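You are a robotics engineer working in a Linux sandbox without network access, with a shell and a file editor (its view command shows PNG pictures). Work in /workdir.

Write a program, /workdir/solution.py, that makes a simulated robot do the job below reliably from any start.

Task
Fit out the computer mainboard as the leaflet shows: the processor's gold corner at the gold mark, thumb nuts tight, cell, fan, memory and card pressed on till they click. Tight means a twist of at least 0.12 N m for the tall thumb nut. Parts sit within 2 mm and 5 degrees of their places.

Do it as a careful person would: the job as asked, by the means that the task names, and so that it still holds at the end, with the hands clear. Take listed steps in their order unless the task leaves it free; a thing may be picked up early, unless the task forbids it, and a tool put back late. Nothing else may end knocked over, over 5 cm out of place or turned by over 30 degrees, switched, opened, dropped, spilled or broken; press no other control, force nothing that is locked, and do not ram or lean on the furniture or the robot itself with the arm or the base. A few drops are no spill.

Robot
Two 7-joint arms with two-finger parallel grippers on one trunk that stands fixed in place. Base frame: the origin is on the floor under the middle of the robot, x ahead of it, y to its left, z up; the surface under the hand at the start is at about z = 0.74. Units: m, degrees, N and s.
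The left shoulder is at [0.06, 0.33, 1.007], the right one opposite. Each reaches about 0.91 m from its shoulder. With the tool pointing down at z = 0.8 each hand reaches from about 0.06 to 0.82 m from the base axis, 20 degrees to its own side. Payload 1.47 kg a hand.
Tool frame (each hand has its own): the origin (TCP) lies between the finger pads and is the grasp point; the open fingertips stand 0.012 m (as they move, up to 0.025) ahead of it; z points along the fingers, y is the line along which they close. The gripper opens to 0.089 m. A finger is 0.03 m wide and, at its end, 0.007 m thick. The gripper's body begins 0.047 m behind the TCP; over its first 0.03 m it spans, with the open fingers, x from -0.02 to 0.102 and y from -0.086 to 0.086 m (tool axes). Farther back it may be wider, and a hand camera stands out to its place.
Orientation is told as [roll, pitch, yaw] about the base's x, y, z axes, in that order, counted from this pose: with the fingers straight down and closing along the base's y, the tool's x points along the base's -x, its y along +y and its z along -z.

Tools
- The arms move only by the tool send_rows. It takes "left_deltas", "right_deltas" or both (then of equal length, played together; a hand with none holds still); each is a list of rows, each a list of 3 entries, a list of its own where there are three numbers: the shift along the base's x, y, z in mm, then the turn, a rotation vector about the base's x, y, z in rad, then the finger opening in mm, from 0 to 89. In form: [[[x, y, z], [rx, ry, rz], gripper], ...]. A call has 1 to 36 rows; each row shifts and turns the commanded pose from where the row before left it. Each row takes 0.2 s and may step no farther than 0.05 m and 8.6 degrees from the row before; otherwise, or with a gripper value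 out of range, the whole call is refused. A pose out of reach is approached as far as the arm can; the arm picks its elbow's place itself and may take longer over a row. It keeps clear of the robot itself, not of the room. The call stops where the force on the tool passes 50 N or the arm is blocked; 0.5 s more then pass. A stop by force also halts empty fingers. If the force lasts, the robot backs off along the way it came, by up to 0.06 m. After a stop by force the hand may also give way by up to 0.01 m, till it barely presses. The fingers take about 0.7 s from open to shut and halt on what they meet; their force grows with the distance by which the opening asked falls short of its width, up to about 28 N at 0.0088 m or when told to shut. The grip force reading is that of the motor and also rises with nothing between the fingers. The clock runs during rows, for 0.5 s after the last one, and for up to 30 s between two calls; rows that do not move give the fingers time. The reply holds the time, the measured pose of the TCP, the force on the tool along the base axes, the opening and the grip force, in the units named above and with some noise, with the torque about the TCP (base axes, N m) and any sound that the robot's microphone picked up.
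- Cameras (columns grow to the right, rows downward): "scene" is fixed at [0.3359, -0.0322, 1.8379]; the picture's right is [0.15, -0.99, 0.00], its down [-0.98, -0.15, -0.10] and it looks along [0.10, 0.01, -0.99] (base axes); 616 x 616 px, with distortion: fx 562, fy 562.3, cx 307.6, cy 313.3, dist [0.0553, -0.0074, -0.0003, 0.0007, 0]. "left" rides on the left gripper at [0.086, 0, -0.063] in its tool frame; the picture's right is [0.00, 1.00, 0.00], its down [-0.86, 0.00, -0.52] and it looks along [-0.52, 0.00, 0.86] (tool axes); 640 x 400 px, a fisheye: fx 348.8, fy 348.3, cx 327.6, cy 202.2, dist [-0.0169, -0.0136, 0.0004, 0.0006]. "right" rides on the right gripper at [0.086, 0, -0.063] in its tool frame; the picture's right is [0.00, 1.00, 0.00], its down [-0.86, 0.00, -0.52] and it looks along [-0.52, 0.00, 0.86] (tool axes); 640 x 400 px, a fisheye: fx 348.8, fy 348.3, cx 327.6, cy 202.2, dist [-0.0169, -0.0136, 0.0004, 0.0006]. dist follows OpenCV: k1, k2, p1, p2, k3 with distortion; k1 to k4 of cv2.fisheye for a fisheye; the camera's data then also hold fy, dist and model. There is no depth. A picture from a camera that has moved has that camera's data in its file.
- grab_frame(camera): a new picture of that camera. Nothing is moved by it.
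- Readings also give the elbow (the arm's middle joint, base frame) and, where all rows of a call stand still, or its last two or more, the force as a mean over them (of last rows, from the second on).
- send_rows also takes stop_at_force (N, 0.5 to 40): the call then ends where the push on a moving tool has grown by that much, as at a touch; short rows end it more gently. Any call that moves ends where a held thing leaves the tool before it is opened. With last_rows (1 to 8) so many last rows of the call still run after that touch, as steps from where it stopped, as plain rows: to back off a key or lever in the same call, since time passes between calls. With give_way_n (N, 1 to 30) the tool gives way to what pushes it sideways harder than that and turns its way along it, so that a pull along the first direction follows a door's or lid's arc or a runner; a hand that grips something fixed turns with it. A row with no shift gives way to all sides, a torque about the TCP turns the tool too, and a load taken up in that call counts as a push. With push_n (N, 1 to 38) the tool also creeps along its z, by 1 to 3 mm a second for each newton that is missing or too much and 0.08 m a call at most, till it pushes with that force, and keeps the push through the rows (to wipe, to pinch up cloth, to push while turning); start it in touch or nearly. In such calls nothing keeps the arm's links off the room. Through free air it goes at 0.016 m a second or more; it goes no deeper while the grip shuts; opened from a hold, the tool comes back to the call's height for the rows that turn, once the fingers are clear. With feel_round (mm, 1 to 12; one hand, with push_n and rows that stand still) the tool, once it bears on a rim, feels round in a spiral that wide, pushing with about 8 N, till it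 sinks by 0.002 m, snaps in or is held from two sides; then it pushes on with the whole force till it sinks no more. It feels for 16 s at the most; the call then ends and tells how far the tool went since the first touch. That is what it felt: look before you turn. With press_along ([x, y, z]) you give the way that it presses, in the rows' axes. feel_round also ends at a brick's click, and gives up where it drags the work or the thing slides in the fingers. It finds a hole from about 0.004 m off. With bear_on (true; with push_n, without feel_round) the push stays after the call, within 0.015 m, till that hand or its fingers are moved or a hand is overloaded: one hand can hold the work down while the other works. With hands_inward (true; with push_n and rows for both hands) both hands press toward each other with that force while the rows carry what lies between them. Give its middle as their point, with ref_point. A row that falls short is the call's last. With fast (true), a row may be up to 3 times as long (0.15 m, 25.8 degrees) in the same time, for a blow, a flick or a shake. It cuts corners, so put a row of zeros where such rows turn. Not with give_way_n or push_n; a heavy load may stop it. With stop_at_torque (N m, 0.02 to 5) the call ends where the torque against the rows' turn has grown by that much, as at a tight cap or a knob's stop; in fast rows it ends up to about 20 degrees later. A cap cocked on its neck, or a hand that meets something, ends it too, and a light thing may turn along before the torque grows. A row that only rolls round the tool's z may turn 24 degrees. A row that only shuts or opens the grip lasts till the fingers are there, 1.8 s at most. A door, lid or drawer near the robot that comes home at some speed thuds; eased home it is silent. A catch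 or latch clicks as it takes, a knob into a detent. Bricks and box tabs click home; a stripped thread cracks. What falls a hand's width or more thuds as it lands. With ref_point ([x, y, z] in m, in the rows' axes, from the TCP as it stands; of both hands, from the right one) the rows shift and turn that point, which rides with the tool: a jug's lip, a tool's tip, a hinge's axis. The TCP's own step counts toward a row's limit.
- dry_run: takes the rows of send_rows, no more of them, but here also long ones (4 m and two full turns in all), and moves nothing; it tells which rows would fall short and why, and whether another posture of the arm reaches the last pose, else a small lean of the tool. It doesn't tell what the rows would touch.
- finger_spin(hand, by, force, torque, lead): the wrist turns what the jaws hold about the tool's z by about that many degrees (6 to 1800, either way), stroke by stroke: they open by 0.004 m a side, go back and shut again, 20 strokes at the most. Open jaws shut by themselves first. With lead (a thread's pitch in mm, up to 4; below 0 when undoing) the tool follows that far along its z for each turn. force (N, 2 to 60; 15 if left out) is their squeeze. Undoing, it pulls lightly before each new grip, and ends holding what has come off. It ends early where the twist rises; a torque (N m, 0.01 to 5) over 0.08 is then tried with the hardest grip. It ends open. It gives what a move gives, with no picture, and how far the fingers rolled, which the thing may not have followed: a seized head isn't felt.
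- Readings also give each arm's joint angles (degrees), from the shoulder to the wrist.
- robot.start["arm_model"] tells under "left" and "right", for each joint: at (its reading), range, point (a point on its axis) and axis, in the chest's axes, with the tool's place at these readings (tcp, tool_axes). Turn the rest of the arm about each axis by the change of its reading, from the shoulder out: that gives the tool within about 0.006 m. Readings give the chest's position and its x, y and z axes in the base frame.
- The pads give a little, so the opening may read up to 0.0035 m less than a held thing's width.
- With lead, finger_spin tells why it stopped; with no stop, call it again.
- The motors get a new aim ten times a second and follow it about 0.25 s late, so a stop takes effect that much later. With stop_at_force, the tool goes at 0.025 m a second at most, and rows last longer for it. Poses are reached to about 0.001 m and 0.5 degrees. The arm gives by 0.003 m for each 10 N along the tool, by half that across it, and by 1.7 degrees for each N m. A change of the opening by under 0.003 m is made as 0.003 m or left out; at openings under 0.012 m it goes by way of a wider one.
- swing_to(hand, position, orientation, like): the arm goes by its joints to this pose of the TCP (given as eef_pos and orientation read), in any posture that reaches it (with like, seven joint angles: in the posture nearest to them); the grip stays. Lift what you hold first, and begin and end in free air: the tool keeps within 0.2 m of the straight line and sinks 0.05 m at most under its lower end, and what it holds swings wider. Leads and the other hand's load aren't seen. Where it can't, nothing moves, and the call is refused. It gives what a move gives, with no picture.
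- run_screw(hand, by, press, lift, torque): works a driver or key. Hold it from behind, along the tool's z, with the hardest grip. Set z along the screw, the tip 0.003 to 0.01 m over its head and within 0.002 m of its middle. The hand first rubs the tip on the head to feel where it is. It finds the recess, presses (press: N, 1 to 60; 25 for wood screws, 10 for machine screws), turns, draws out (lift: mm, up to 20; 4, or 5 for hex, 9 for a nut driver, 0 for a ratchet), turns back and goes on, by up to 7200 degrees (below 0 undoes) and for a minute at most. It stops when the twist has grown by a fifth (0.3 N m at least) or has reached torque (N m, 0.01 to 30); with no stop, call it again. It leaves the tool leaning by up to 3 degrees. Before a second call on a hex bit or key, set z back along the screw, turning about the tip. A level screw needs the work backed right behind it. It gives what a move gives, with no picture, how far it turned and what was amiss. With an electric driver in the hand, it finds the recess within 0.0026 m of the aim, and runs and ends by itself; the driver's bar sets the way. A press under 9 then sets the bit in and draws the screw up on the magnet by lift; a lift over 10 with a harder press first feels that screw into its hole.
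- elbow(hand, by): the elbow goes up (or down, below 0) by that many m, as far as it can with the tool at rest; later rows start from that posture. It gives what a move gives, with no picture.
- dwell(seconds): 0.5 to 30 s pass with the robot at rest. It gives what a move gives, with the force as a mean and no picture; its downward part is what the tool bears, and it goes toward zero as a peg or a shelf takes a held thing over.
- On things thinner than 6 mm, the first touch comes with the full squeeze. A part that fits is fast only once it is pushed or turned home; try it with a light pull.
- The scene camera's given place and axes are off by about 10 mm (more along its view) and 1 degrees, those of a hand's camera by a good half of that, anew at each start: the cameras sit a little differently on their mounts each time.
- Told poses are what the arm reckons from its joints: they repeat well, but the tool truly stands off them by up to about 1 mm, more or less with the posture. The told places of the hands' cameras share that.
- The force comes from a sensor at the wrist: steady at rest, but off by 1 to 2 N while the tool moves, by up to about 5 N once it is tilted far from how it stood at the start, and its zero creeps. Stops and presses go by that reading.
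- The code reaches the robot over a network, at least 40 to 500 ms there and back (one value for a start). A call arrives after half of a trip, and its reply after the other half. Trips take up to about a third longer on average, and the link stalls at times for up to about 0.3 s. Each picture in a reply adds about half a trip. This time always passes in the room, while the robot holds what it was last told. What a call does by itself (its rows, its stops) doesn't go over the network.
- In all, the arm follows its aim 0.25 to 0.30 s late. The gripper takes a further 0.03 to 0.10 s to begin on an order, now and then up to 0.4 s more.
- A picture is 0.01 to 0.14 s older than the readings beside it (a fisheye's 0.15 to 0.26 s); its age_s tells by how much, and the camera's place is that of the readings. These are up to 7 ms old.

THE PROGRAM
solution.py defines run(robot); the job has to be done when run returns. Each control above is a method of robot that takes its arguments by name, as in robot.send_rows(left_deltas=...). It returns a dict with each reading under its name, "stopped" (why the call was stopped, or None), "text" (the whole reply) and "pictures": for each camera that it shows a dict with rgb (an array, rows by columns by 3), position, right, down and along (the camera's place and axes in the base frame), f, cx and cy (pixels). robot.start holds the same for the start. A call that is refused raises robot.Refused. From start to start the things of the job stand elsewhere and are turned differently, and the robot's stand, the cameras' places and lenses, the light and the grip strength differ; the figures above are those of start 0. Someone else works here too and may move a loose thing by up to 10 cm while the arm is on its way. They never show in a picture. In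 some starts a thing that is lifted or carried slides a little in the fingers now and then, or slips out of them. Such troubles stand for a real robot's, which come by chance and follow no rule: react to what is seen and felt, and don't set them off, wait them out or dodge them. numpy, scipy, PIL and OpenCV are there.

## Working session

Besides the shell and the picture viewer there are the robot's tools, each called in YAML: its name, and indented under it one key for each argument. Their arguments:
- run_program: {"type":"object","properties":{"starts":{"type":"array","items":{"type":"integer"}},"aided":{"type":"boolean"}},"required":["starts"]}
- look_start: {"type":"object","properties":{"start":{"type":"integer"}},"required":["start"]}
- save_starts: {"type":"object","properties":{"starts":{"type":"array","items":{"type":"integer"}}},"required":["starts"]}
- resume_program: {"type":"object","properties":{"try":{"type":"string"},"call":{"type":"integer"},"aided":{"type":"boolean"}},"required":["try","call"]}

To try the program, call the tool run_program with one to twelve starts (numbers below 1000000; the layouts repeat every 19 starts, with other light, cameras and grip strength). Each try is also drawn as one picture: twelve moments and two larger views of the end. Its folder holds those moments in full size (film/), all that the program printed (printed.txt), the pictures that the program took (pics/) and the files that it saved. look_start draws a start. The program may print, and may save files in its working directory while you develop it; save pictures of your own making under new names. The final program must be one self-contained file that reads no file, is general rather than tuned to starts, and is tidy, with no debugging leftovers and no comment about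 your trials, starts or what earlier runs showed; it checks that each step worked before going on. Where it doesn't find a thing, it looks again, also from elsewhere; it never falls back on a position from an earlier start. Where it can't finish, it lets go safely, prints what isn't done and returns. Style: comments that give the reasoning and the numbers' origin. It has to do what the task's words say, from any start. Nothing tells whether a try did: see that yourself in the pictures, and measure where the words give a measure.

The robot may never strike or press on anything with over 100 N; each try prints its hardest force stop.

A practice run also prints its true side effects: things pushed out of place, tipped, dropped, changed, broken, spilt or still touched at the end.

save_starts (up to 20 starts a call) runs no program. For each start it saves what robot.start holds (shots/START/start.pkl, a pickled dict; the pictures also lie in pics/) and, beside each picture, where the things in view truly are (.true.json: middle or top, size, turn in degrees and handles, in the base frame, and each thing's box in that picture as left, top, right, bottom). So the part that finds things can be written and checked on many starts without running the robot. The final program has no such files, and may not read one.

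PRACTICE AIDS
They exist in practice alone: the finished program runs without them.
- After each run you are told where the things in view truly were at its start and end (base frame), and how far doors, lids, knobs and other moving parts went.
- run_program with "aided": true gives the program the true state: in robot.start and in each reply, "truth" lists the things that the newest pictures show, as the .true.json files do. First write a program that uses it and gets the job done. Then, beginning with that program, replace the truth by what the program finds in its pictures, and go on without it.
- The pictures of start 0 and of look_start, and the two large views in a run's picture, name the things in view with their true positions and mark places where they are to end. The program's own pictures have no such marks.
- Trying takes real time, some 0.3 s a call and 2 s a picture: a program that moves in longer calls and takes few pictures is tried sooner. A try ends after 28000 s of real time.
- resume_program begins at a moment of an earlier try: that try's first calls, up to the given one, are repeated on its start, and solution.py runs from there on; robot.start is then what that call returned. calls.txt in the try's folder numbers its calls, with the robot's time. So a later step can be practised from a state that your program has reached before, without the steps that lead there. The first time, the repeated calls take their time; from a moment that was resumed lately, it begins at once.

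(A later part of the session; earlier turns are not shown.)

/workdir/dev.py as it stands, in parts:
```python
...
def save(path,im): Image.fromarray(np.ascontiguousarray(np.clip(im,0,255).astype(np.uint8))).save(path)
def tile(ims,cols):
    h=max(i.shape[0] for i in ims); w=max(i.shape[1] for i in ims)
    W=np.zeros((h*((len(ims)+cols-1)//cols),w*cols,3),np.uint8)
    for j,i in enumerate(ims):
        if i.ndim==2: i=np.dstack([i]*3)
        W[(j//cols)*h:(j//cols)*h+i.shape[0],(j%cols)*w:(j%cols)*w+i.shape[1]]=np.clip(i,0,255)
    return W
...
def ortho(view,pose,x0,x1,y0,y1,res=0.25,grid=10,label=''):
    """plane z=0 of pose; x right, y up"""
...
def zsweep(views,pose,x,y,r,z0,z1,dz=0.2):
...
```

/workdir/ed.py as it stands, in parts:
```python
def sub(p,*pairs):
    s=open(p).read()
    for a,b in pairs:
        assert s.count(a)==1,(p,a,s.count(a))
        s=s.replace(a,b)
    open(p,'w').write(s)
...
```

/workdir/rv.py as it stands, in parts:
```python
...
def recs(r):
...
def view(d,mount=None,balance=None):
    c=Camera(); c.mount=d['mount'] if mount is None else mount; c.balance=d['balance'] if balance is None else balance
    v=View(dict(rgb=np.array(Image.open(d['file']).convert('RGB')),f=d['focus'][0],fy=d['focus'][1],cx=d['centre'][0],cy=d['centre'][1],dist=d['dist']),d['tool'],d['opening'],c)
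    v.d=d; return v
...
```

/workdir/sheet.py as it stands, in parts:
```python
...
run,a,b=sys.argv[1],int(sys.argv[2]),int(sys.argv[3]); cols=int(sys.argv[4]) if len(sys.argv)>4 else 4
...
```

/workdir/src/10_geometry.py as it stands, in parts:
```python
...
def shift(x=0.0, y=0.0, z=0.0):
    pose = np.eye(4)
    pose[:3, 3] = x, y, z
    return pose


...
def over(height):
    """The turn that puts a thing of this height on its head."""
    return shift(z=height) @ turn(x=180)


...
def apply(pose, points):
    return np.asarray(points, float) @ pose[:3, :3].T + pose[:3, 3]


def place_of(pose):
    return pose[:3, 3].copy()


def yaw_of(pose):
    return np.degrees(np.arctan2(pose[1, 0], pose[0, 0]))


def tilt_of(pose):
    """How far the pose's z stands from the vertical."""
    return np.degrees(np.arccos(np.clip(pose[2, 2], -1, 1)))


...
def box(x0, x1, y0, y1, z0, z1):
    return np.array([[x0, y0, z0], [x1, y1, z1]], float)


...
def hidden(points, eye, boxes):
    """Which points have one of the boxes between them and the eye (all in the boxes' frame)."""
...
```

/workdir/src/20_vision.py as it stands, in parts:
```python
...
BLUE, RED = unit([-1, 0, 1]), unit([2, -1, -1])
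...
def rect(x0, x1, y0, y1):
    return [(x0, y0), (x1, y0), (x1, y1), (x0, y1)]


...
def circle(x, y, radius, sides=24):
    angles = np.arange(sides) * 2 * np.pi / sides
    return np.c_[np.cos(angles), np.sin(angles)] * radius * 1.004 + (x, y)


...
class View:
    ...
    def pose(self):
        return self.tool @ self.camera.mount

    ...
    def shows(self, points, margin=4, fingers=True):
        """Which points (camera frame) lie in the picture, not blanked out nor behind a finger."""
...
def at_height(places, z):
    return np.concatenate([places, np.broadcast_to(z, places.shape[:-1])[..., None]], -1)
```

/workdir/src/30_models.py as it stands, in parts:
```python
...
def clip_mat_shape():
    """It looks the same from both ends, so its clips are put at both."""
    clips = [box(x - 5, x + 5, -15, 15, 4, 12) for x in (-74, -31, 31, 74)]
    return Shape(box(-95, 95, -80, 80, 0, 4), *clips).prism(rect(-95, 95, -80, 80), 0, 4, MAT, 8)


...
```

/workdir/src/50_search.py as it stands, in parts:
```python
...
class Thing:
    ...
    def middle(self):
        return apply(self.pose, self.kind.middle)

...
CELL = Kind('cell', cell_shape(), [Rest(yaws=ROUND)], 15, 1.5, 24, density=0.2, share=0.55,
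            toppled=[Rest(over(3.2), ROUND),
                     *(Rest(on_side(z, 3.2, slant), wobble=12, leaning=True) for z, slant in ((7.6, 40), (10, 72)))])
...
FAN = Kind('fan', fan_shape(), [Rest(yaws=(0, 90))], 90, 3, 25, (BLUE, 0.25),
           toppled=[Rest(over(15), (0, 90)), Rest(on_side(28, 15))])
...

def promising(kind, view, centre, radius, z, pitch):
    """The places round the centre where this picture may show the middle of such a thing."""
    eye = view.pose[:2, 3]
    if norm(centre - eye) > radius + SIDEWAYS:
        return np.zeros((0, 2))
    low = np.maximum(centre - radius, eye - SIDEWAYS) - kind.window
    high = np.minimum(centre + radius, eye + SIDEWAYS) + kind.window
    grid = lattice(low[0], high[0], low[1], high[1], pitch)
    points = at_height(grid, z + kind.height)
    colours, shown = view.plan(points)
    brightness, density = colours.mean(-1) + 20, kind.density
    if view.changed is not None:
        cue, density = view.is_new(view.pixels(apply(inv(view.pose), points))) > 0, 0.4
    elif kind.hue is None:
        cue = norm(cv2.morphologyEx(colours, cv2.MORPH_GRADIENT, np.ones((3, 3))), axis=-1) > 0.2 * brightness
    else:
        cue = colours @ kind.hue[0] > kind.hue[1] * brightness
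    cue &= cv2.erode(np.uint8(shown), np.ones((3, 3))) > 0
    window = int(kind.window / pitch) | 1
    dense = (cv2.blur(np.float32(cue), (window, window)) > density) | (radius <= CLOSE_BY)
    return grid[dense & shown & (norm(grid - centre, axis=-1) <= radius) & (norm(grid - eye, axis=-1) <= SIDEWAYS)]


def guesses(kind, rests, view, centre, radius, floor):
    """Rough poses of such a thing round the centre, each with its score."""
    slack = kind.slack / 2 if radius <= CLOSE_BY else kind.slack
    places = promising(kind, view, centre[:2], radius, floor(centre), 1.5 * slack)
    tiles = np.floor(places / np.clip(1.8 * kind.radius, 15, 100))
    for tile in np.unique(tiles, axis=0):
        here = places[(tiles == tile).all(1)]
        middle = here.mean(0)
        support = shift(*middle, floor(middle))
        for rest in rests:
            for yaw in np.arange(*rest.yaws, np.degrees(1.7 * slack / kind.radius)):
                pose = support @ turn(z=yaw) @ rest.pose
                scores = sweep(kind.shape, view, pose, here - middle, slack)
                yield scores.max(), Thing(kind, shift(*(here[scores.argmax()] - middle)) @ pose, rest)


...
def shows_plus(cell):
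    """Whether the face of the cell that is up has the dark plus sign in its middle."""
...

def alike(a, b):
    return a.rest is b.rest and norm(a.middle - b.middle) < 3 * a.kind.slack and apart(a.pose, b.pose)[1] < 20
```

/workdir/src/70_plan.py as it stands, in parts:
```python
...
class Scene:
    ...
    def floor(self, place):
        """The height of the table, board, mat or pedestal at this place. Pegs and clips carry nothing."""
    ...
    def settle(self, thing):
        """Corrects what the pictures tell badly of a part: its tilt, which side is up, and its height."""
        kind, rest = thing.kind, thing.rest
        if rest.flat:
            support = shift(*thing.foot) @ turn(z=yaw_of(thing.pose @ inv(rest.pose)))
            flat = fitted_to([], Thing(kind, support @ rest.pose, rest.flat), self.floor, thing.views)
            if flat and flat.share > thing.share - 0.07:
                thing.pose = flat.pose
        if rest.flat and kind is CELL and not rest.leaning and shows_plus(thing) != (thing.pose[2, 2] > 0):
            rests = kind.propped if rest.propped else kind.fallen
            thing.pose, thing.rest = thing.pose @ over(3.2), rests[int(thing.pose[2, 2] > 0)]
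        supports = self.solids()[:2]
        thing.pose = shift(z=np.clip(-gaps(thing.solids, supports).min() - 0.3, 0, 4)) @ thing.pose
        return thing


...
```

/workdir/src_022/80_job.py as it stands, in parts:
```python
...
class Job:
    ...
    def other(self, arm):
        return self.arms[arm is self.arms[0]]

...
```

```bash
cd /workdir && cat rv.py && cat dev.py && cat devrun.py && cat wrapper.py && ls runs | tail -50
```

```text
"""views of a development run, rebuilt offline"""
import os
os.environ['OMP_NUM_THREADS']='1'; os.environ['OPENBLAS_NUM_THREADS']='1'
from dev import *
KS={k.name:k for k in vars(main).values() if isinstance(k,Kind)}
def rdir(r):
    a,b=str(r).split('_'); return '/workdir/runs/%03d_start%s'%(int(a),b)
def recs(r):
    out=[]
    with open(rdir(r)+'/views.pkl','rb') as f:
        while True:
            try: out.append(pickle.load(f))
            except EOFError: break
    files=sorted((p for p in glob.glob(rdir(r)+'/pics/*.png') if not os.path.basename(p).startswith('000_')),key=lambda p:int(os.path.basename(p).split('_')[0]))
    for d,p in zip(out,files):
        d['file']=p; assert d['arm'] in p
    return out[:len(files)]
def view(d,mount=None,balance=None):
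    c=Camera(); c.mount=d['mount'] if mount is None else mount; c.balance=d['balance'] if balance is None else balance
    v=View(dict(rgb=np.array(Image.open(d['file']).convert('RGB')),f=d['focus'][0],fy=d['focus'][1],cx=d['centre'][0],cy=d['centre'][1],dist=d['dist']),d['tool'],d['opening'],c)
    v.d=d; return v
def rest_of(k,p,r):
    R=k.rests+k.fallen+k.propped
    if r<len(k.rests): return R[r]
    return max(k.propped if r>=len(k.rests)+len(k.fallen) else k.fallen,key=lambda q:(p@inv(q.pose))[2,2])
def scene(d):
    s=Scene(); s.board=d['board']; s.things=[Thing(KS[n],p,rest_of(KS[n],p,r)) for n,p,r in d['things']]; s.mounted=[(KS[n],p) for n,p in d['mounted']]; return s
def near(R,n): return min(R,key=lambda d:abs(d['n']-n))
class Fake: pass
def arms(r):
    f=Fake(); f.start=pickle.load(open(rdir(r)+'/start.pkl','rb')); return Arm(f,'left'),Arm(f,'right')
def lab(im,t): 
    im=np.ascontiguousarray(im); cv2.putText(im,t,(3,14),0,0.5,(255,255,0)); return im
if __name__=='__main__':
    R=recs(sys.argv[1]); ds=[near(R,int(n)) for n in sys.argv[2:]]
    save('/workdir/v/rv.png',tile([lab(view(d).raw,'%d %s %s'%(d['n'],d['arm'],'/'.join(d['stack']))) for d in ds],2 if len(ds)>1 else 1))
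import glob,pickle,sys,copy,time
src=''.join(open(f).read() for f in sorted(glob.glob('/workdir/src/*.py')))
open('/workdir/main.py','w').write(src)
sys.path.insert(0,'/workdir')
from main import *
import main
from PIL import Image
np.set_printoptions(precision=2,suppress=True,linewidth=170)
def save(path,im): Image.fromarray(np.ascontiguousarray(np.clip(im,0,255).astype(np.uint8))).save(path)
def tile(ims,cols):
    h=max(i.shape[0] for i in ims); w=max(i.shape[1] for i in ims)
    W=np.zeros((h*((len(ims)+cols-1)//cols),w*cols,3),np.uint8)
    for j,i in enumerate(ims):
        if i.ndim==2: i=np.dstack([i]*3)
        W[(j//cols)*h:(j//cols)*h+i.shape[0],(j%cols)*w:(j%cols)*w+i.shape[1]]=np.clip(i,0,255)
    return W
def draw(view,items,scale=2,crop=None,size=None,label=''):
    """items: (shape,pose) in base frame; green=match, red=miss"""
    pts=[];res=[]
    for shape,pose in items:
        pieces,px,nr=view.outline(shape,inv(view.pose)@pose)
        if not len(pieces): continue
        off,st=view.edges_near(pieces,px,nr,2); ok=np.clip(st/CLEAR_EDGE-0.5,0,1)*np.clip(2-1.4*np.abs(off),0,1)>0.5
        res.append((px,nr,ok)); pts.append(px)
    x0,y0,x1,y1=0,0,640,400
    if crop is not None and pts:
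        P=np.vstack(pts); c=(P.min(0)+P.max(0))/2; h=max((P.max(0)-P.min(0)).max()/2+crop,20)
        x0,y0,x1,y1=int(c[0]-h),int(c[1]-h),int(c[0]-h)+int(2*h),int(c[1]-h)+int(2*h)
    if size: scale=size/(x1-x0)
    M=np.array([[scale,0,-x0*scale],[0,scale,-y0*scale]],float)
    im=cv2.warpAffine(view.raw,M,(int((x1-x0)*scale),int((y1-y0)*scale)),flags=cv2.INTER_CUBIC)
    for px,nr,ok in res:
        for p,n,o in zip(px,nr,ok):
            q=(p-[x0,y0])*scale; t=n[::-1]*[1,-1]*1.5
            cv2.line(im,tuple(np.int32((q-t)*16)),tuple(np.int32((q+t)*16)),(0,255,0) if o else (255,0,255),1,cv2.LINE_AA,4)
    cv2.putText(im,label,(3,14),0,0.45,(255,255,0))
    return im
from scipy.optimize import least_squares
def fitdims(make,p0,vp,reaches=(4,3,2,2),sig=2.0,fixed=()):
    """make(p)->Shape with constant piece count; vp: list of (view, pose)"""
    p=np.array(p0,float); p0=p.copy(); n0=len(make(p).pieces)
    for reach in reaches:
        S=make(p); base=S.pieces[:,0].copy(); J=[]
        for i in range(len(p)):
            for e in (0.01,-0.01):
                q=p.copy(); q[i]+=e; T=make(q)
                if len(T.pieces)==len(base): break
            J.append((T.pieces[:,0]-base)/e)
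        J=np.array(J); key={tuple(pc.ravel()):i for i,pc in enumerate(S.pieces)}
        F=[]
        for v,pose in vp:
            rel=inv(v.pose)@pose; pc,px,nr=v.outline(S,rel)
            if not len(pc): continue
            off,st=v.edges_near(pc,px,nr,reach); ok=st>CLEAR_EDGE; idx=np.array([key[tuple(a.ravel())] for a in pc])[ok]
            F.append((v,rel,idx,(px+off[:,None]*nr)[ok],nr[ok]))
        def f(d):
            P=base+np.einsum('i,inj->nj',d,J)
            return np.concatenate([np.sum((v.pixels(apply(rel,P[idx]))-e)*nr,1) for v,rel,idx,e,nr in F]+[(p+d-p0)/np.where(np.isin(np.arange(len(p)),fixed),0.001,sig)*0.3])
        r=least_squares(f,np.zeros(len(p)),loss='cauchy',f_scale=0.4); p=p+r.x
    return p,np.median(np.abs(r.fun)),len(r.fun)
def ortho(view,pose,x0,x1,y0,y1,res=0.25,grid=10,label=''):
    """plane z=0 of pose; x right, y up"""
    u,w=np.meshgrid(np.arange(x0,x1,res),np.arange(y1,y0,-res))
    P=apply(inv(view.pose)@pose,np.stack([u,w,0*u],-1)); px=view.pixels(P).astype(np.float32)
    im=cv2.remap(view.raw,px[...,0],px[...,1],cv2.INTER_CUBIC)
    if grid:
        for x in np.arange(np.ceil(x0/grid)*grid,x1,grid):
            for y in np.arange(np.ceil(y0/grid)*grid,y1,grid):
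                c=(int(round((x-x0)/res)),int(round((y1-y)/res))); cv2.drawMarker(im,c,(255,0,255) if x and y else (0,255,255),cv2.MARKER_CROSS,4)
    cv2.putText(im,label,(3,14),0,0.45,(255,255,0))
    return im
def zsweep(views,pose,x,y,r,z0,z1,dz=0.2):
    best=[]
    for z in np.arange(z0,z1,dz):
        ps=[ortho(v,pose@shift(z=z),x-r,x+r,y-r,y+r,0.3,0).astype(float) for v in views]
        ps=[p-p.mean((0,1)) for p in ps]; ps=np.array([p.ravel()/norm(p) for p in ps]); n=len(ps)
        best.append((round(((ps@ps.T).sum()-n)/(n*n-n),2),round(z,1)))
    m=max(b[0] for b in best)
    return m,round(np.mean([b[1] for b in best if b[0]==m]),1)
"""Development wrapper: runs the concatenated sources with logging, and can let parts fall on purpose."""
import os
os.environ['OMP_NUM_THREADS']='1'; os.environ['OPENBLAS_NUM_THREADS']='1'
import glob,sys,types,pickle,time,traceback,functools,json
import numpy as np, cv2
cv2.setNumThreads(1)
np.set_printoptions(precision=1,suppress=True,linewidth=200)
SRC=''.join(open(f).read() for f in sorted(glob.glob('/workdir/src/*.py')))
open('snapshot.py','w').write(SRC)
M=types.ModuleType('main'); sys.modules['main']=M; exec(compile(SRC,os.path.abspath('snapshot.py'),'exec'),M.__dict__)
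from main import *
from rec import Rec,log
CFG=json.load(open('/workdir/inject.json'))
try: START=int(os.getcwd().split('start')[-1].split('_')[0])
except ValueError: START=0
RNG=np.random.default_rng(START+CFG.get('seed',0))
NAMES={PROCESSOR:'processor',CELL:'coin cell',SPACER:'nylon spacer',SINK:'finned heat sink',NUT:'tall thumb nut',FAN:'square fan',STICK:'memory stick',CARD:'network card'}
S=types.SimpleNamespace(r=None,job=None,last=None,stack=[],views=[],drop=None,tightened=0)
def ps(p): return '%s yaw %.1f tilt %.1f'%(place_of(p).round(1),yaw_of(p),tilt_of(p))
def tr(thing):
    T=[t for t in S.r.truth or [] if t['name']==NAMES.get(thing.kind)]
    if not T: return ''
    t=min(T,key=lambda t:norm(np.multiply(t['centre'],1000)-thing.middle))
    return ' TRUE-mid %s tilt %s yaw %s'%((np.multiply(t['centre'],1000)-thing.middle).round(1),t.get('tilt'),t.get('yaw'))
def ri(t): return (t.kind.rests+t.kind.fallen+t.kind.propped).index(t.rest)
def ts(t): return 'None' if t is None else '%s %s share %.2f ev %.0f rest %d%s'%(t.kind.name,ps(t.pose),t.share,t.evidence,ri(t),'B'*t.rest.propped)+tr(t)
def gname(kind,g): return 'g%d(%s w%.0f c%.1f)'%(GRIPS[kind].index(g),'FOSM'[g.use],g.width,g.cost)
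def wrap(owner,name,before=None,after=None):
    f=getattr(owner,name)
    @functools.wraps(f)
    def g(*a,**k):
        S.stack.append(name); t=time.process_time()
        try:
            if before: before(*a,**k)
            r=f(*a,**k)
        finally: S.stack.pop()
        S.cpu=time.process_time()-t
        if after: after(r,*a,**k)
        return r
    setattr(owner,name,g)
def keep(r,*a,**k): S.last=r
def seen(v,arm):
    j=S.job
    d=dict(n=S.r.n,arm=arm.name,tool=v.tool,pose=arm.pose,opening=v.opening,mount=arm.camera.mount,balance=arm.camera.balance,stack=list(S.stack),truth=S.r.truth,focus=v.focus,centre=v.centre,dist=v.dist,
        board=j.scene.board,loads={a.name:(a.load.kind.name,a.load.pose,GRIPS[a.load.kind].index(a.grip),a.pose,a.opening) for a in j.arms if a.load},
        things=[(t.kind.name,t.pose,ri(t)) for t in j.scene.things],mounted=[(k.name,p) for k,p in j.scene.mounted])
    with open('views.pkl','ab') as f: pickle.dump(d,f)

# ---- staged mishaps
swing=Arm.swing
def dropping_swing(arm,joints):
    if arm.load and S.drop is not None and 'put_down' not in S.stack:
        goal=arm.chain.forward(joints[None])[0][0]
        if S.drop[0]=='any' or norm(goal[:2,3]-S.job.scene.board[:2,3])<130:
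            part=S.drop[1]; S.drop=None; kind=arm.load.kind
            if swing(arm,arm.joints+part*(joints-arm.joints)):
                on=(unit((place_of(goal)-place_of(arm.pose))*[1,1,0])*8*(part<0.9)).tolist()
                log('@ DROP',kind.name,'at',place_of(inv(S.job.scene.board)@arm.held.pose))
                S.r.send_rows(**{arm.name+'_deltas':[[on,[0,0,0],arm.jaws]]+[[on,[0,0,0],min(arm.grip.width+20,88)]]*4})
                arm.aim=shift(*np.multiply(on,5))@arm.aim
                arm.send(arm.still(4))
    return swing(arm,joints)
Arm.swing=dropping_swing
pick=Job.pick_up
def pick_and_drop(j,thing,plan):
    pick(j,thing,plan); arm=plan.arm; mode=CFG.get('stage',{}).get(thing.kind.name)
    if 'stage_n' in CFG:
        S.stage=CFG['stage_n']>0 and not plan.handover and plan.final; CFG['stage_n']-=S.stage
    if not mode or not S.stage: return
    S.stage=False; a=RNG.uniform(0,2*np.pi)
    if mode[0]=='lift':
        off=RNG.uniform(*mode[1:3]); arm.move(shift(off*np.cos(a),off*np.sin(a),-HOVER+mode[3])@arm.aim,pace=10)
    else:
        spot=free_spots(j.scene,None)[int(RNG.integers(0,6))]; tool=hand(0,mode[1])
        tool=shift(*spot-apply(tool@arm.load.pose,thing.kind.middle))@tool
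        low=min(heights(arm.solids_at(tool))[0]); tool=shift(z=TABLE_Z+2-low)@tool
        j.travel(arm,shift(z=30)@tool); arm.move(tool,pace=5)
    log('@ DROP',thing.kind.name,'at',place_of(arm.held.pose))
    S.r.send_rows(**{arm.name+'_deltas':[[[0,0,0],[0,0,0],min(arm.grip.width+24,88)]]*4+[[[0,0,10],[0,0,0],min(arm.grip.width+24,88)]]*4})
    arm.aim=shift(z=40)@arm.aim; arm.send(arm.still(4))
Job.pick_up=pick_and_drop
fit=Job.fit
def fit_or_skip(j,kind):
    S.stage=True
    p=CFG.get('p',0); p=p.get(kind.name,p.get('*',0)) if isinstance(p,dict) else p
    S.drop=(('board',RNG.uniform(0.45,1)) if RNG.random()<CFG.get('board',0.7) else ('any',RNG.uniform(0.1,0.7))) if RNG.random()<p else None
    try: fit(j,kind)
    except Unfinished as e:
        if not CFG.get('skip'): raise
        log('@ GIVEUP',kind.name,e); j.withdraw(); j.free[kind].pop(); j.lost.clear(); j.doubted=[]
        for t in j.scene.loose(kind)[len(j.free[kind]):]:
            t.kind=copy.copy(kind); j.scene.things.remove(t); t.kind=kind; j.scene.mounted.append((kind,inv(j.scene.board)@t.pose))
Job.fit=fit_or_skip
if 'order' in CFG:
    def work(j):
        for arm in reversed(j.arms): j.calibrate(arm)
        j.survey(SURVEY)
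        for name,count in CFG['order'][START%len(CFG['order'])]:
            kind=[k for k in SEATS if k.name==name][0]; j.board_views=j.look_over_board()
            for _ in range(count): j.fit(kind)
    Job.work=work
tighten=Job.tighten
def some_tighten(j,home):
    if S.tightened>=CFG.get('tighten',99): return True
    r=tighten(j,home); S.tightened+=bool(r); return r
Job.tighten=some_tighten

wrap(M,'adjust',after=keep); wrap(Arm,'look',after=seen)
wrap(M,'polish',after=lambda r,c,*a:log('@ polish',ps(r[0]),'%.2f'%r[1],place_of(inv(STATED_MOUNT)@c.mount)))
wrap(Job,'touch_table',after=lambda r,*a:log('@ table %.2f'%r))
wrap(Job,'calibrate',before=lambda j,a:log('@ calibrate',a.name))
wrap(Job,'note',after=lambda r,j,t:log('@ note',r,ts(t)) if t else None)
wrap(Job,'find',after=lambda r,j,k,*a:log('@ find',k.name,r,'%.0fs'%S.cpu) if not r or S.cpu>10 else None)
wrap(Job,'find_on_board',after=lambda r,j,k:log('@ find_on_board',k.name,r,'%.0fs'%S.cpu))
wrap(Job,'look_over_board')
wrap(Job,'survey',before=lambda j,p:log('@ survey',len(p)))
wrap(Job,'seek',before=lambda j,t:log('@ seek',t.kind.name,t.middle))
def chosen(r,j,kind):
    t,p=r; kind=t.kind
    if p is None: return log('@ PLAN NUDGE',ts(t),'%.0fs'%S.cpu)
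    log('@ PLAN',kind.name,t.middle,p.arm.name,gname(kind,p.grip),'> '+gname(kind,p.handover[0]) if p.handover else '','' if p.final else 'STAGE','cost %.1f'%p.cost,'to',place_of(inv(j.scene.board)@p.goal),'%.0fs'%S.cpu,time.strftime('%H:%M:%S'))
wrap(Job,'choose',after=chosen)
wrap(Job,'examine',after=lambda r,j,a,t,h:log('@ examine',ts(r),'moved',r.middle-t.middle,'%.0fs'%S.cpu))
wrap(Job,'sight_board',after=lambda r,j,a,v:log('@ board',ps(j.scene.board),'%.2f of %d'%(share(S.last[1]),S.last[1][0][0]),S.last[0]))
def before_load(j,a,*v): S.before=a.load.pose
def after_load(r,j,a,*v):
    pads=shift(z=tip_z(a.grip.width)-4); d=inv(pads)@a.load.pose@inv(S.before)@pads
    n,m=matches(v[0],a.load.kind.shape,inv(a.camera.mount)@a.load.pose)
    log('@ load%d'%len(v),place_of(d),np.degrees(turn_between(np.eye(4),d)),'%d/%d'%(m,n),'foot',ps(inv(j.scene.board)@a.held.pose),tr(a.held))
wrap(Job,'sight_load',before=before_load,after=after_load)
wrap(Arm,'take_hold',after=lambda r,a,t,g:log('@ hold',r,'%.1f of %.1f'%(a.opening,g.width),place_of(a.load.pose@g.pose) if r else ''))
def foot(a): return ps(inv(S.job.scene.board)@a.held.pose) if a.load else ''
wrap(Arm,'press',before=lambda a,l:log('@ press from',foot(a)),after=lambda r,a,l:log('@ pressed',r,foot(a)))
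wrap(Arm,'release',before=lambda a,o:log('@ release',foot(a)))
wrap(Arm,'steer',after=lambda r,a,p,**k:log('@ lowered',r,foot(a)) if 'insert' in S.stack and k.get('stop_at_force') else None)
wrap(Job,'stroke_for',after=lambda r,j,n:log('@ stroke',r[0].name,gname(NUT,r[1]),len(r[2])))
wrap(Job,'shows_at_home',after=lambda r,j,a,k,p:log('@ IN PLACE',k.name,r,S.last[0],'%d/%d'%tuple(S.last[1][0][::-1]),tr(Thing(k,j.scene.board@p))))
wrap(Job,'attempt',after=lambda r,j,k:log('@ DONE',k.name) if r else None)
wrap(Job,'tighten',after=lambda r,*a:log('@ tightened',r))
M.ATTEMPTS+=CFG.get('stage_n',0)
M.print=lambda *a:log('@ PRINT',*a)
for n in ('pick_up','hand_over','put_down','insert','press_cell','tighten','show_load','nudge'): wrap(Job,n,before=lambda *a,n=n:log('@',n))
def told(e,*a): Exception.__init__(e,*a); log('@ setback',*a)
Setback.__init__=told
init=Job.__init__
def new(j,robot): S.job=j; init(j,robot)
Job.__init__=new
def run(robot):
    S.r=Rec(robot); t=time.time(); pickle.dump({k:v for k,v in robot.start.items() if k!='pictures'},open('start.pkl','wb'))
    try: M.run(S.r)
    except Exception: log('@ CRASH',traceback.format_exc()); print(traceback.format_exc()[-600:])
    log('@ END left:',{k.name:len(f) for k,f in S.job.free.items() if f},'calls',S.r.n,'%.0f s wall, %.0f s cpu'%(time.time()-t,time.process_time()),'%d MB'%(__import__('resource').getrusage(0).ru_maxrss/1024))
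import sys; sys.path.insert(0,'/workdir')
from devrun import run
026_start205
026_start206
026_start207
026_start208
027_start195
027_start199
027_start206
027_start208
028_start192
028_start193
028_start197
028_start202
029_start211
029_start212
029_start217
029_start222
030_start213
030_start220
031_start228
031_start229
031_start230
031_start231
031_start232
031_start235
031_start236
031_start239
031_start240
031_start241
032_start108
032_start206
032_start208
032_start228
032_start229
032_start230
032_start231
032_start232
032_start235
032_start236
032_start240
032_start97
033_start247
033_start252
033_start253
033_start256
033_start257
033_start261
033_start262
033_start263
033_start264
033_start265
```

```bash
cd /workdir && cat > k40.py <<'E'
from rv import *
ims=[]
for r in ['31_228','31_229','31_231','31_235']:
    R=recs(r)
    # views with the clip mat known
    cand=[]
    for d in R:
        m=[p for n,p,_ in d['things'] if n=='clip mat']
        if not m: continue
        eye=(d['tool']@d['mount'])[:3,3]
        ns=sum(n=='memory stick' for n,p,_ in d['things'])
        cand.append((norm(eye-m[0][:3,3]),d,m[0],ns))
    for want in (2,0):
        c=[x for x in cand if x[3]==want and not x[1]['loads']]
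        if not c: continue
        c.sort(key=lambda x:x[0]); _,d,m,ns=c[0]
        v=view(d)
        ims.append(ortho(v,m@shift(z=8),-110,110,-95,95,0.5,10,'%s n%d sticks %d'%(r,d['n'],ns)))
        if want==2:
            for n,p,_ in d['things']:
                if n in('memory stick','card'): print(r,n,place_of(inv(m)@p),yaw_of(inv(m)@p))
save('/workdir/v/o.png',tile(ims,3))
E
python3 k40.py
```

```text
31_228 memory stick [74.42 -0.42  6.23] -179.91148085024145
31_228 memory stick [33.25 -0.48  3.86] -179.9570845078501
31_228 card [-63.43  31.61   5.94] 157.81646774170468
31_229 memory stick [74.09  0.02  4.96] -179.74449315057416
31_229 memory stick [31.9   0.83  3.78] 179.87736915690678
31_229 card [-200.18   60.29    1.68] 78.96371972445476
31_231 memory stick [74.95 -0.21  5.88] -179.76825449639483
31_231 memory stick [31.25 -0.55  3.96] 179.89689063541704
31_231 card [-85.09  12.94   5.76] -134.25523395707688
31_235 memory stick [74.05  0.18  6.64] 179.90633838114104
31_235 memory stick [42.21 -4.21  3.57] -0.1902389502082624
31_235 card [-69.73 -54.82   6.55] 173.05841622274178
```

View /workdir/v/o.png

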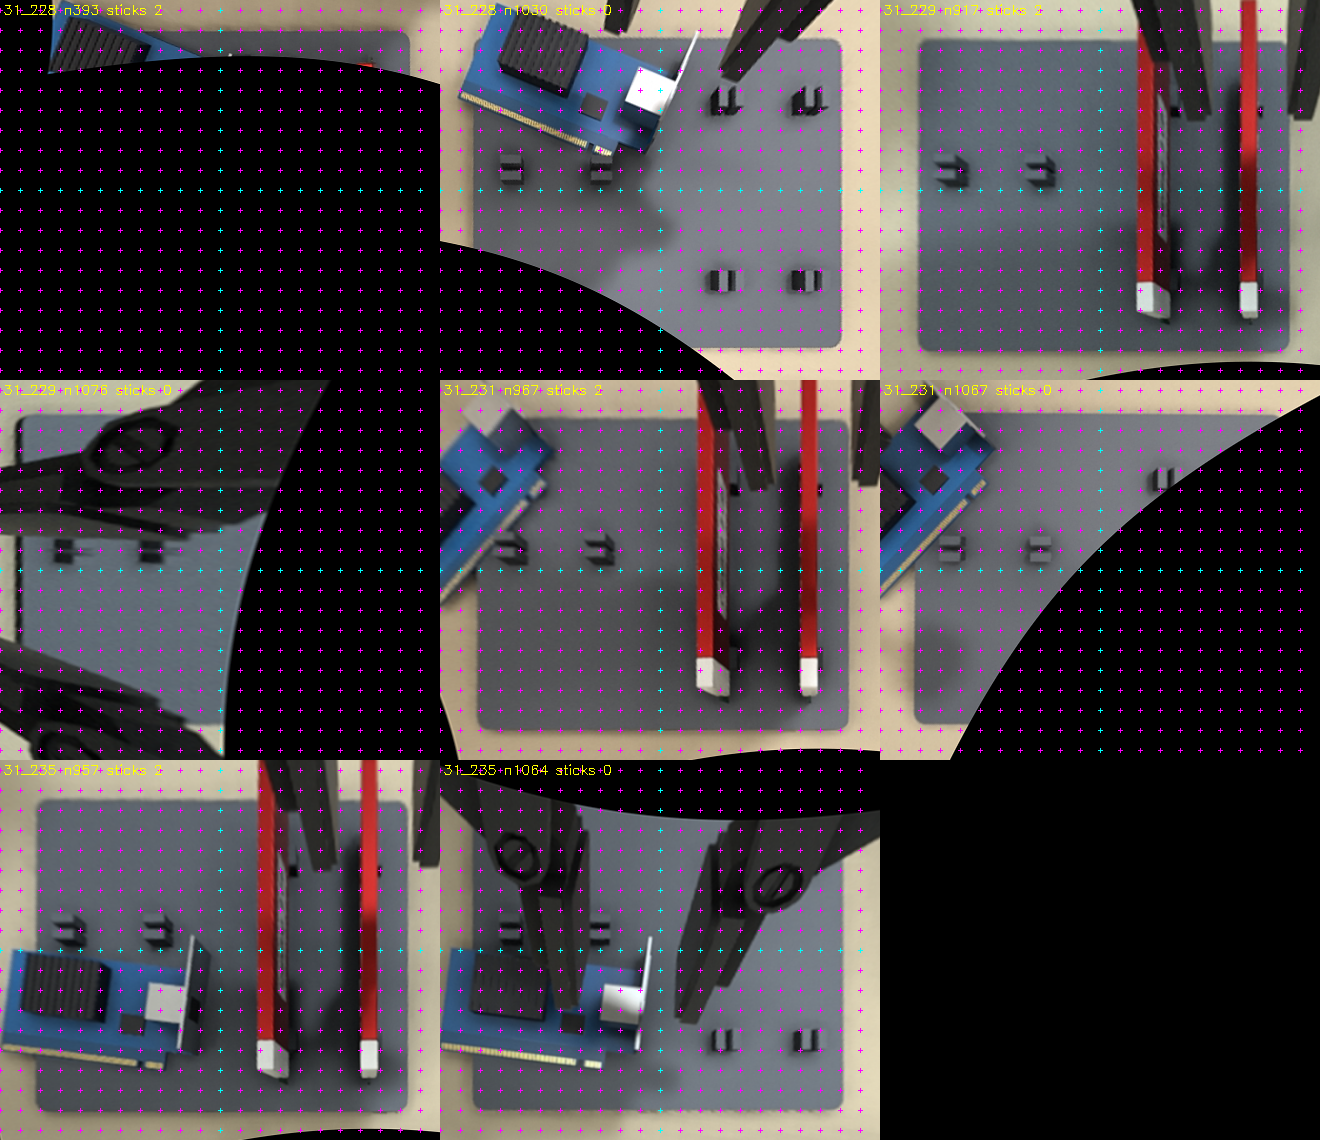

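```bash
cd /workdir && cat > k41.py <<'E'
from rv import *
for r in ['31_228','31_231','31_235','31_229']:
    R=recs(r)
    c=[]
    for d in R:
        m=[p for n,p,_ in d['things'] if n=='clip mat']
        if not m: continue
        if sum(n=='memory stick' for n,p,_ in d['things']): continue
        c.append((d,m[0]))
    for (x,y) in [(74,45),(31,45),(74,-45),(31,-45),(-30,10),(-74,10)]:
        vs=[]
        for d,m in c:
            v=view(d); P=apply(inv(v.pose)@m,[[x,y,8.]])
            if norm(P)<330 and v.shows(P,20)[0]: vs.append((norm(P),v))
        vs=[v for _,v in sorted(vs,key=lambda a:a[0])[:4]]
        if len(vs)>1:
            print(r,x,y,len(vs),zsweep(vs,c[0][1],x,y,7,2,24,0.5))
E
python3 k41.py; ls runs/033_start265/pics | wc -l; cat runs/033_start265/printed.txt; cat sheet.py
```

```text
31_228 74 45 4 (np.float64(0.68), np.float64(11.5))
31_228 31 45 4 (np.float64(0.72), np.float64(11.5))
31_228 74 -45 4 (np.float64(0.63), np.float64(11.5))
31_228 31 -45 4 (np.float64(0.53), np.float64(7.0))
31_228 -30 10 2 (np.float64(0.73), np.float64(9.8))
31_228 -74 10 2 (np.float64(0.78), np.float64(11.8))
31_231 74 45 3 (np.float64(0.74), np.float64(13.2))
31_231 31 45 4 (np.float64(0.64), np.float64(12.0))
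31_231 74 -45 3 (np.float64(0.72), np.float64(8.5))
31_231 31 -45 3 (np.float64(0.67), np.float64(11.8))
31_231 -30 10 2 (np.float64(0.92), np.float64(11.0))
31_231 -74 10 2 (np.float64(0.79), np.float64(11.5))
31_235 74 45 4 (np.float64(0.63), np.float64(6.0))
31_235 31 45 3 (np.float64(0.68), np.float64(8.5))
31_235 74 -45 2 (np.float64(0.9), np.float64(12.8))
31_235 31 -45 4 (np.float64(0.64), np.float64(12.5))
31_235 -30 10 3 (np.float64(0.43), np.float64(12.5))
31_235 -74 10 2 (np.float64(0.84), np.float64(12.2))
31_229 74 45 4 (np.float64(0.96), np.float64(9.5))
31_229 31 45 4 (np.float64(0.97), np.float64(14.5))
31_229 31 -45 3 (np.float64(0.84), np.float64(10.2))
31_229 -30 10 4 (np.float64(0.54), np.float64(4.0))
31_229 -74 10 2 (np.float64(0.91), np.float64(11.2))
334
the fingers did not get hold of the fan; trying again
Stopped, as no fan was found. Not done: 1 x fan, 2 x memory stick, 1 x card
import sys,glob,cv2,numpy as np,os
run,a,b=sys.argv[1],int(sys.argv[2]),int(sys.argv[3]); cols=int(sys.argv[4]) if len(sys.argv)>4 else 4
d=glob.glob('runs/%03d_start%s'%(int(run.split('_')[0]),run.split('_')[1]))[0]
F=sorted((int(os.path.basename(f).split('_')[0]),f) for f in glob.glob(d+'/pics/*.png'))
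F=[(n,f) for n,f in F if a<=n<=b]; w=1600//cols; h=w*400//640
T=[]
for n,f in F:
    im=cv2.resize(cv2.imread(f),(w,h),interpolation=cv2.INTER_AREA); cv2.putText(im,os.path.basename(f)[:-4],(4,16),0,0.55,(0,255,255),2); T.append(im)
while len(T)%cols: T.append(np.zeros_like(T[0]))
cv2.imwrite('/tmp/sheet.png',np.vstack([np.hstack(T[i:i+cols]) for i in range(0,len(T),cols)])); print(len(F))
```

```bash
cd /workdir && ls runs/033_start265/pics | grep png | tail -75 | tr '\n' ' '
```

```text
470_left.png 478_right.png 481_right.png 490_right.png 557_left.png 559_left.png 568_left.png 573_left.png 574_right.png 580_right.png 581_left.png 588_right.png 591_right.png 602_left.png 664_left.png 666_left.png 677_left.png 681_left.png 682_right.png 689_right.png 690_left.png 697_right.png 700_right.png 711_left.png 807_left.png 810_left.png 813_left.png 818_right.png 820_right.png 829_right.png 832_right.png 835_right.png 837_right.png 847_right.png 851_right.png 852_left.png 859_left.png 860_right.png 867_left.png 875_left.png 880_right.png 885_left.png 888_left.png 891_left.png 896_right.png 902_left.png 905_left.png 908_left.png 911_left.png 914_left.png 919_right.png 922_right.png 925_right.png 928_right.png 931_right.png 936_left.png 939_left.png 942_left.png 945_left.png 948_left.png 951_left.png 954_left.png 957_left.png 960_left.png 966_right.png 969_right.png 972_right.png 975_right.png 980_left.png 983_left.png 986_left.png 989_left.png 992_left.png 995_left.png 998_left.png 
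```

```bash
cd /workdir && python3 sheet.py 33_265 818 896 4
```

```text
18
```

View /tmp/sheet.png

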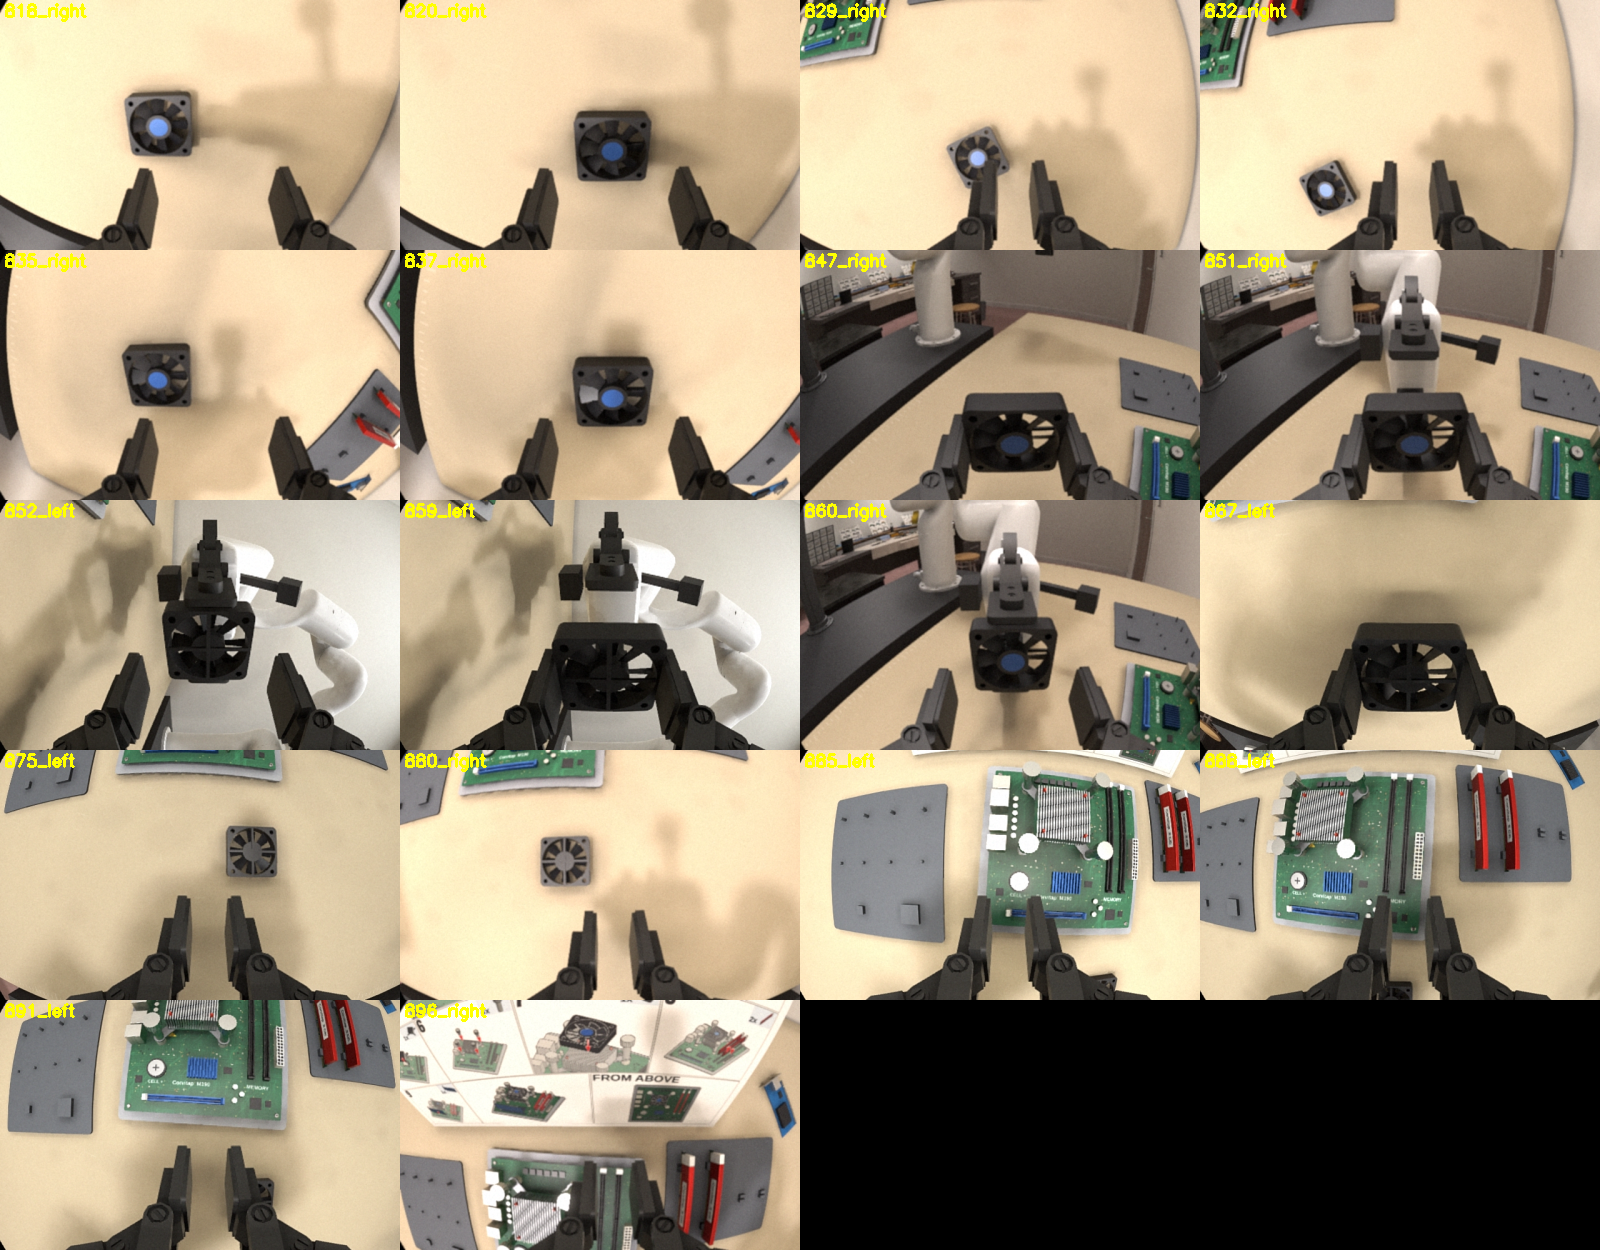

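```bash
cd /workdir && cp -r src src_033 && cat ed.py && cat > e1.py <<'E'
from ed import sub
sub('src/30_models.py',
('''    """It looks the same from both ends, so its clips are put at both."""
    clips = [box(x - 5, x + 5, -15, 15, 4, 12) for x in (-74, -31, 31, 74)]
''','''    """It has two clips for each memory stick at its +x end, and two for the card at the other."""
    clips = [box(x - 6.5, x + 6.5, y - 5, y + 5, 4, 12) for x, y in rect(31.5, 74, -45, 45)]
    clips += [box(x - 5, x + 5, 3, 17, 4, 12) for x in (-74, -30)]
'''))
sub('src/50_search.py',
('''def promising(kind, view, centre, radius, z, pitch):
    """The places round the centre where this picture may show the middle of such a thing."""
''','''def promising(kind, view, centre, radius, z, pitch, upturned):
    """The places round the centre where this picture may show the middle of such a thing. If it
    may be upturned, its hue may be hidden."""
'''),
('''    elif kind.hue is None:
        cue = norm(cv2.morphologyEx(colours, cv2.MORPH_GRADIENT, np.ones((3, 3))), axis=-1) > 0.2 * brightness
    else:
        cue = colours @ kind.hue[0] > kind.hue[1] * brightness
''','''    else:
        cue = norm(cv2.morphologyEx(colours, cv2.MORPH_GRADIENT, np.ones((3, 3))), axis=-1) > 0.2 * brightness
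        if kind.hue:
            cue = (cue & upturned) | (colours @ kind.hue[0] > kind.hue[1] * brightness)
'''),
('''    places = promising(kind, view, centre[:2], radius, floor(centre), 1.5 * slack)
''','''    upturned = any(tilt_of(rest.pose) > 140 for rest in rests)
    places = promising(kind, view, centre[:2], radius, floor(centre), 1.5 * slack, upturned)
'''),
('''def alike(a, b):''','''def shows_label(fan):
    """Whether the side of the fan that is up has the blue label on its hub."""
    face = fan.pose if fan.pose[2, 2] > 0 else fan.pose @ over(15)
    colours = np.concatenate([view.colours(apply(face, at_height(circle(0, 0, 4, 8), 14))) for view in fan.views[:3]])
    return not len(colours) or np.median(colours @ BLUE / (colours.mean(-1) + 20)) > 0.15


# These have the same outline from both sides, so a mark has to tell which side is up.
SHOWS_TOP = {CELL: shows_plus, FAN: shows_label}


def alike(a, b):'''))
sub('src/70_plan.py',
('''        if rest.flat and kind is CELL and not rest.leaning and shows_plus(thing) != (thing.pose[2, 2] > 0):
            rests = kind.propped if rest.propped else kind.fallen
            thing.pose, thing.rest = thing.pose @ over(3.2), rests[int(thing.pose[2, 2] > 0)]
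''','''        upright = thing.pose[2, 2] > 0
        if rest.flat and kind in SHOWS_TOP and abs(rest.pose[2, 2]) > 0.9 and SHOWS_TOP[kind](thing) != upright:
            rests = kind.propped if rest.propped else kind.fallen
            thing.pose, thing.rest = thing.pose @ over(2 * kind.middle[2]), rests[int(upright)]
'''))
E
python3 e1.py; cat > k42.py <<'E'
# hub blueness in recorded views
from rv import *
for r in ['31_228','31_229','31_230','31_231','31_232','31_235','31_236','31_239','31_240','31_241']:
    R=recs(r); out=[]
    for d in R:
        f=[(p,ri) for n,p,ri in d['things'] if n=='fan']
        if not f: continue
        eye=(d['tool']@d['mount'])
        if norm(eye[:2,3]-f[0][0][:2,3])>260: continue
        v=view(d); c=v.colours(apply(f[0][0],at_height(circle(0,0,4,8),14)))
        if len(c): out.append(np.median(c@BLUE/(c.mean(-1)+20)))
    print(r,np.sort(out)[:12],len(out))
E
python3 k42.py
```

```text
def sub(p,*pairs):
    s=open(p).read()
    for a,b in pairs:
        assert s.count(a)==1,(p,a,s.count(a))
        s=s.replace(a,b)
    open(p,'w').write(s)
def between(p,a,b,new):
    s=open(p).read(); i=s.index(a); j=s.index(b,i); open(p,'w').write(s[:i]+new+s[j:])
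31_228 [0.38 0.43 0.62] 3
31_229 [0.29 0.45 0.62 0.62 0.62 0.62 0.63 0.63] 8
31_230 [0.32 0.45] 2
31_231 [0.34 0.43 0.6  0.65] 4
31_232 [0.5  0.58 0.6  0.61 0.63] 5
31_235 [0.54 0.61 0.61 0.64 0.65 0.65 0.66] 7
31_236 [0.3  0.33 0.5  0.52 0.55 0.57 0.6  0.63 0.64 0.64 0.65 0.65] 15
31_239 [0.39 0.45 0.62 0.64] 4
31_240 [0.55 0.62 0.62] 3
31_241 [0.37 0.5 ] 2
```

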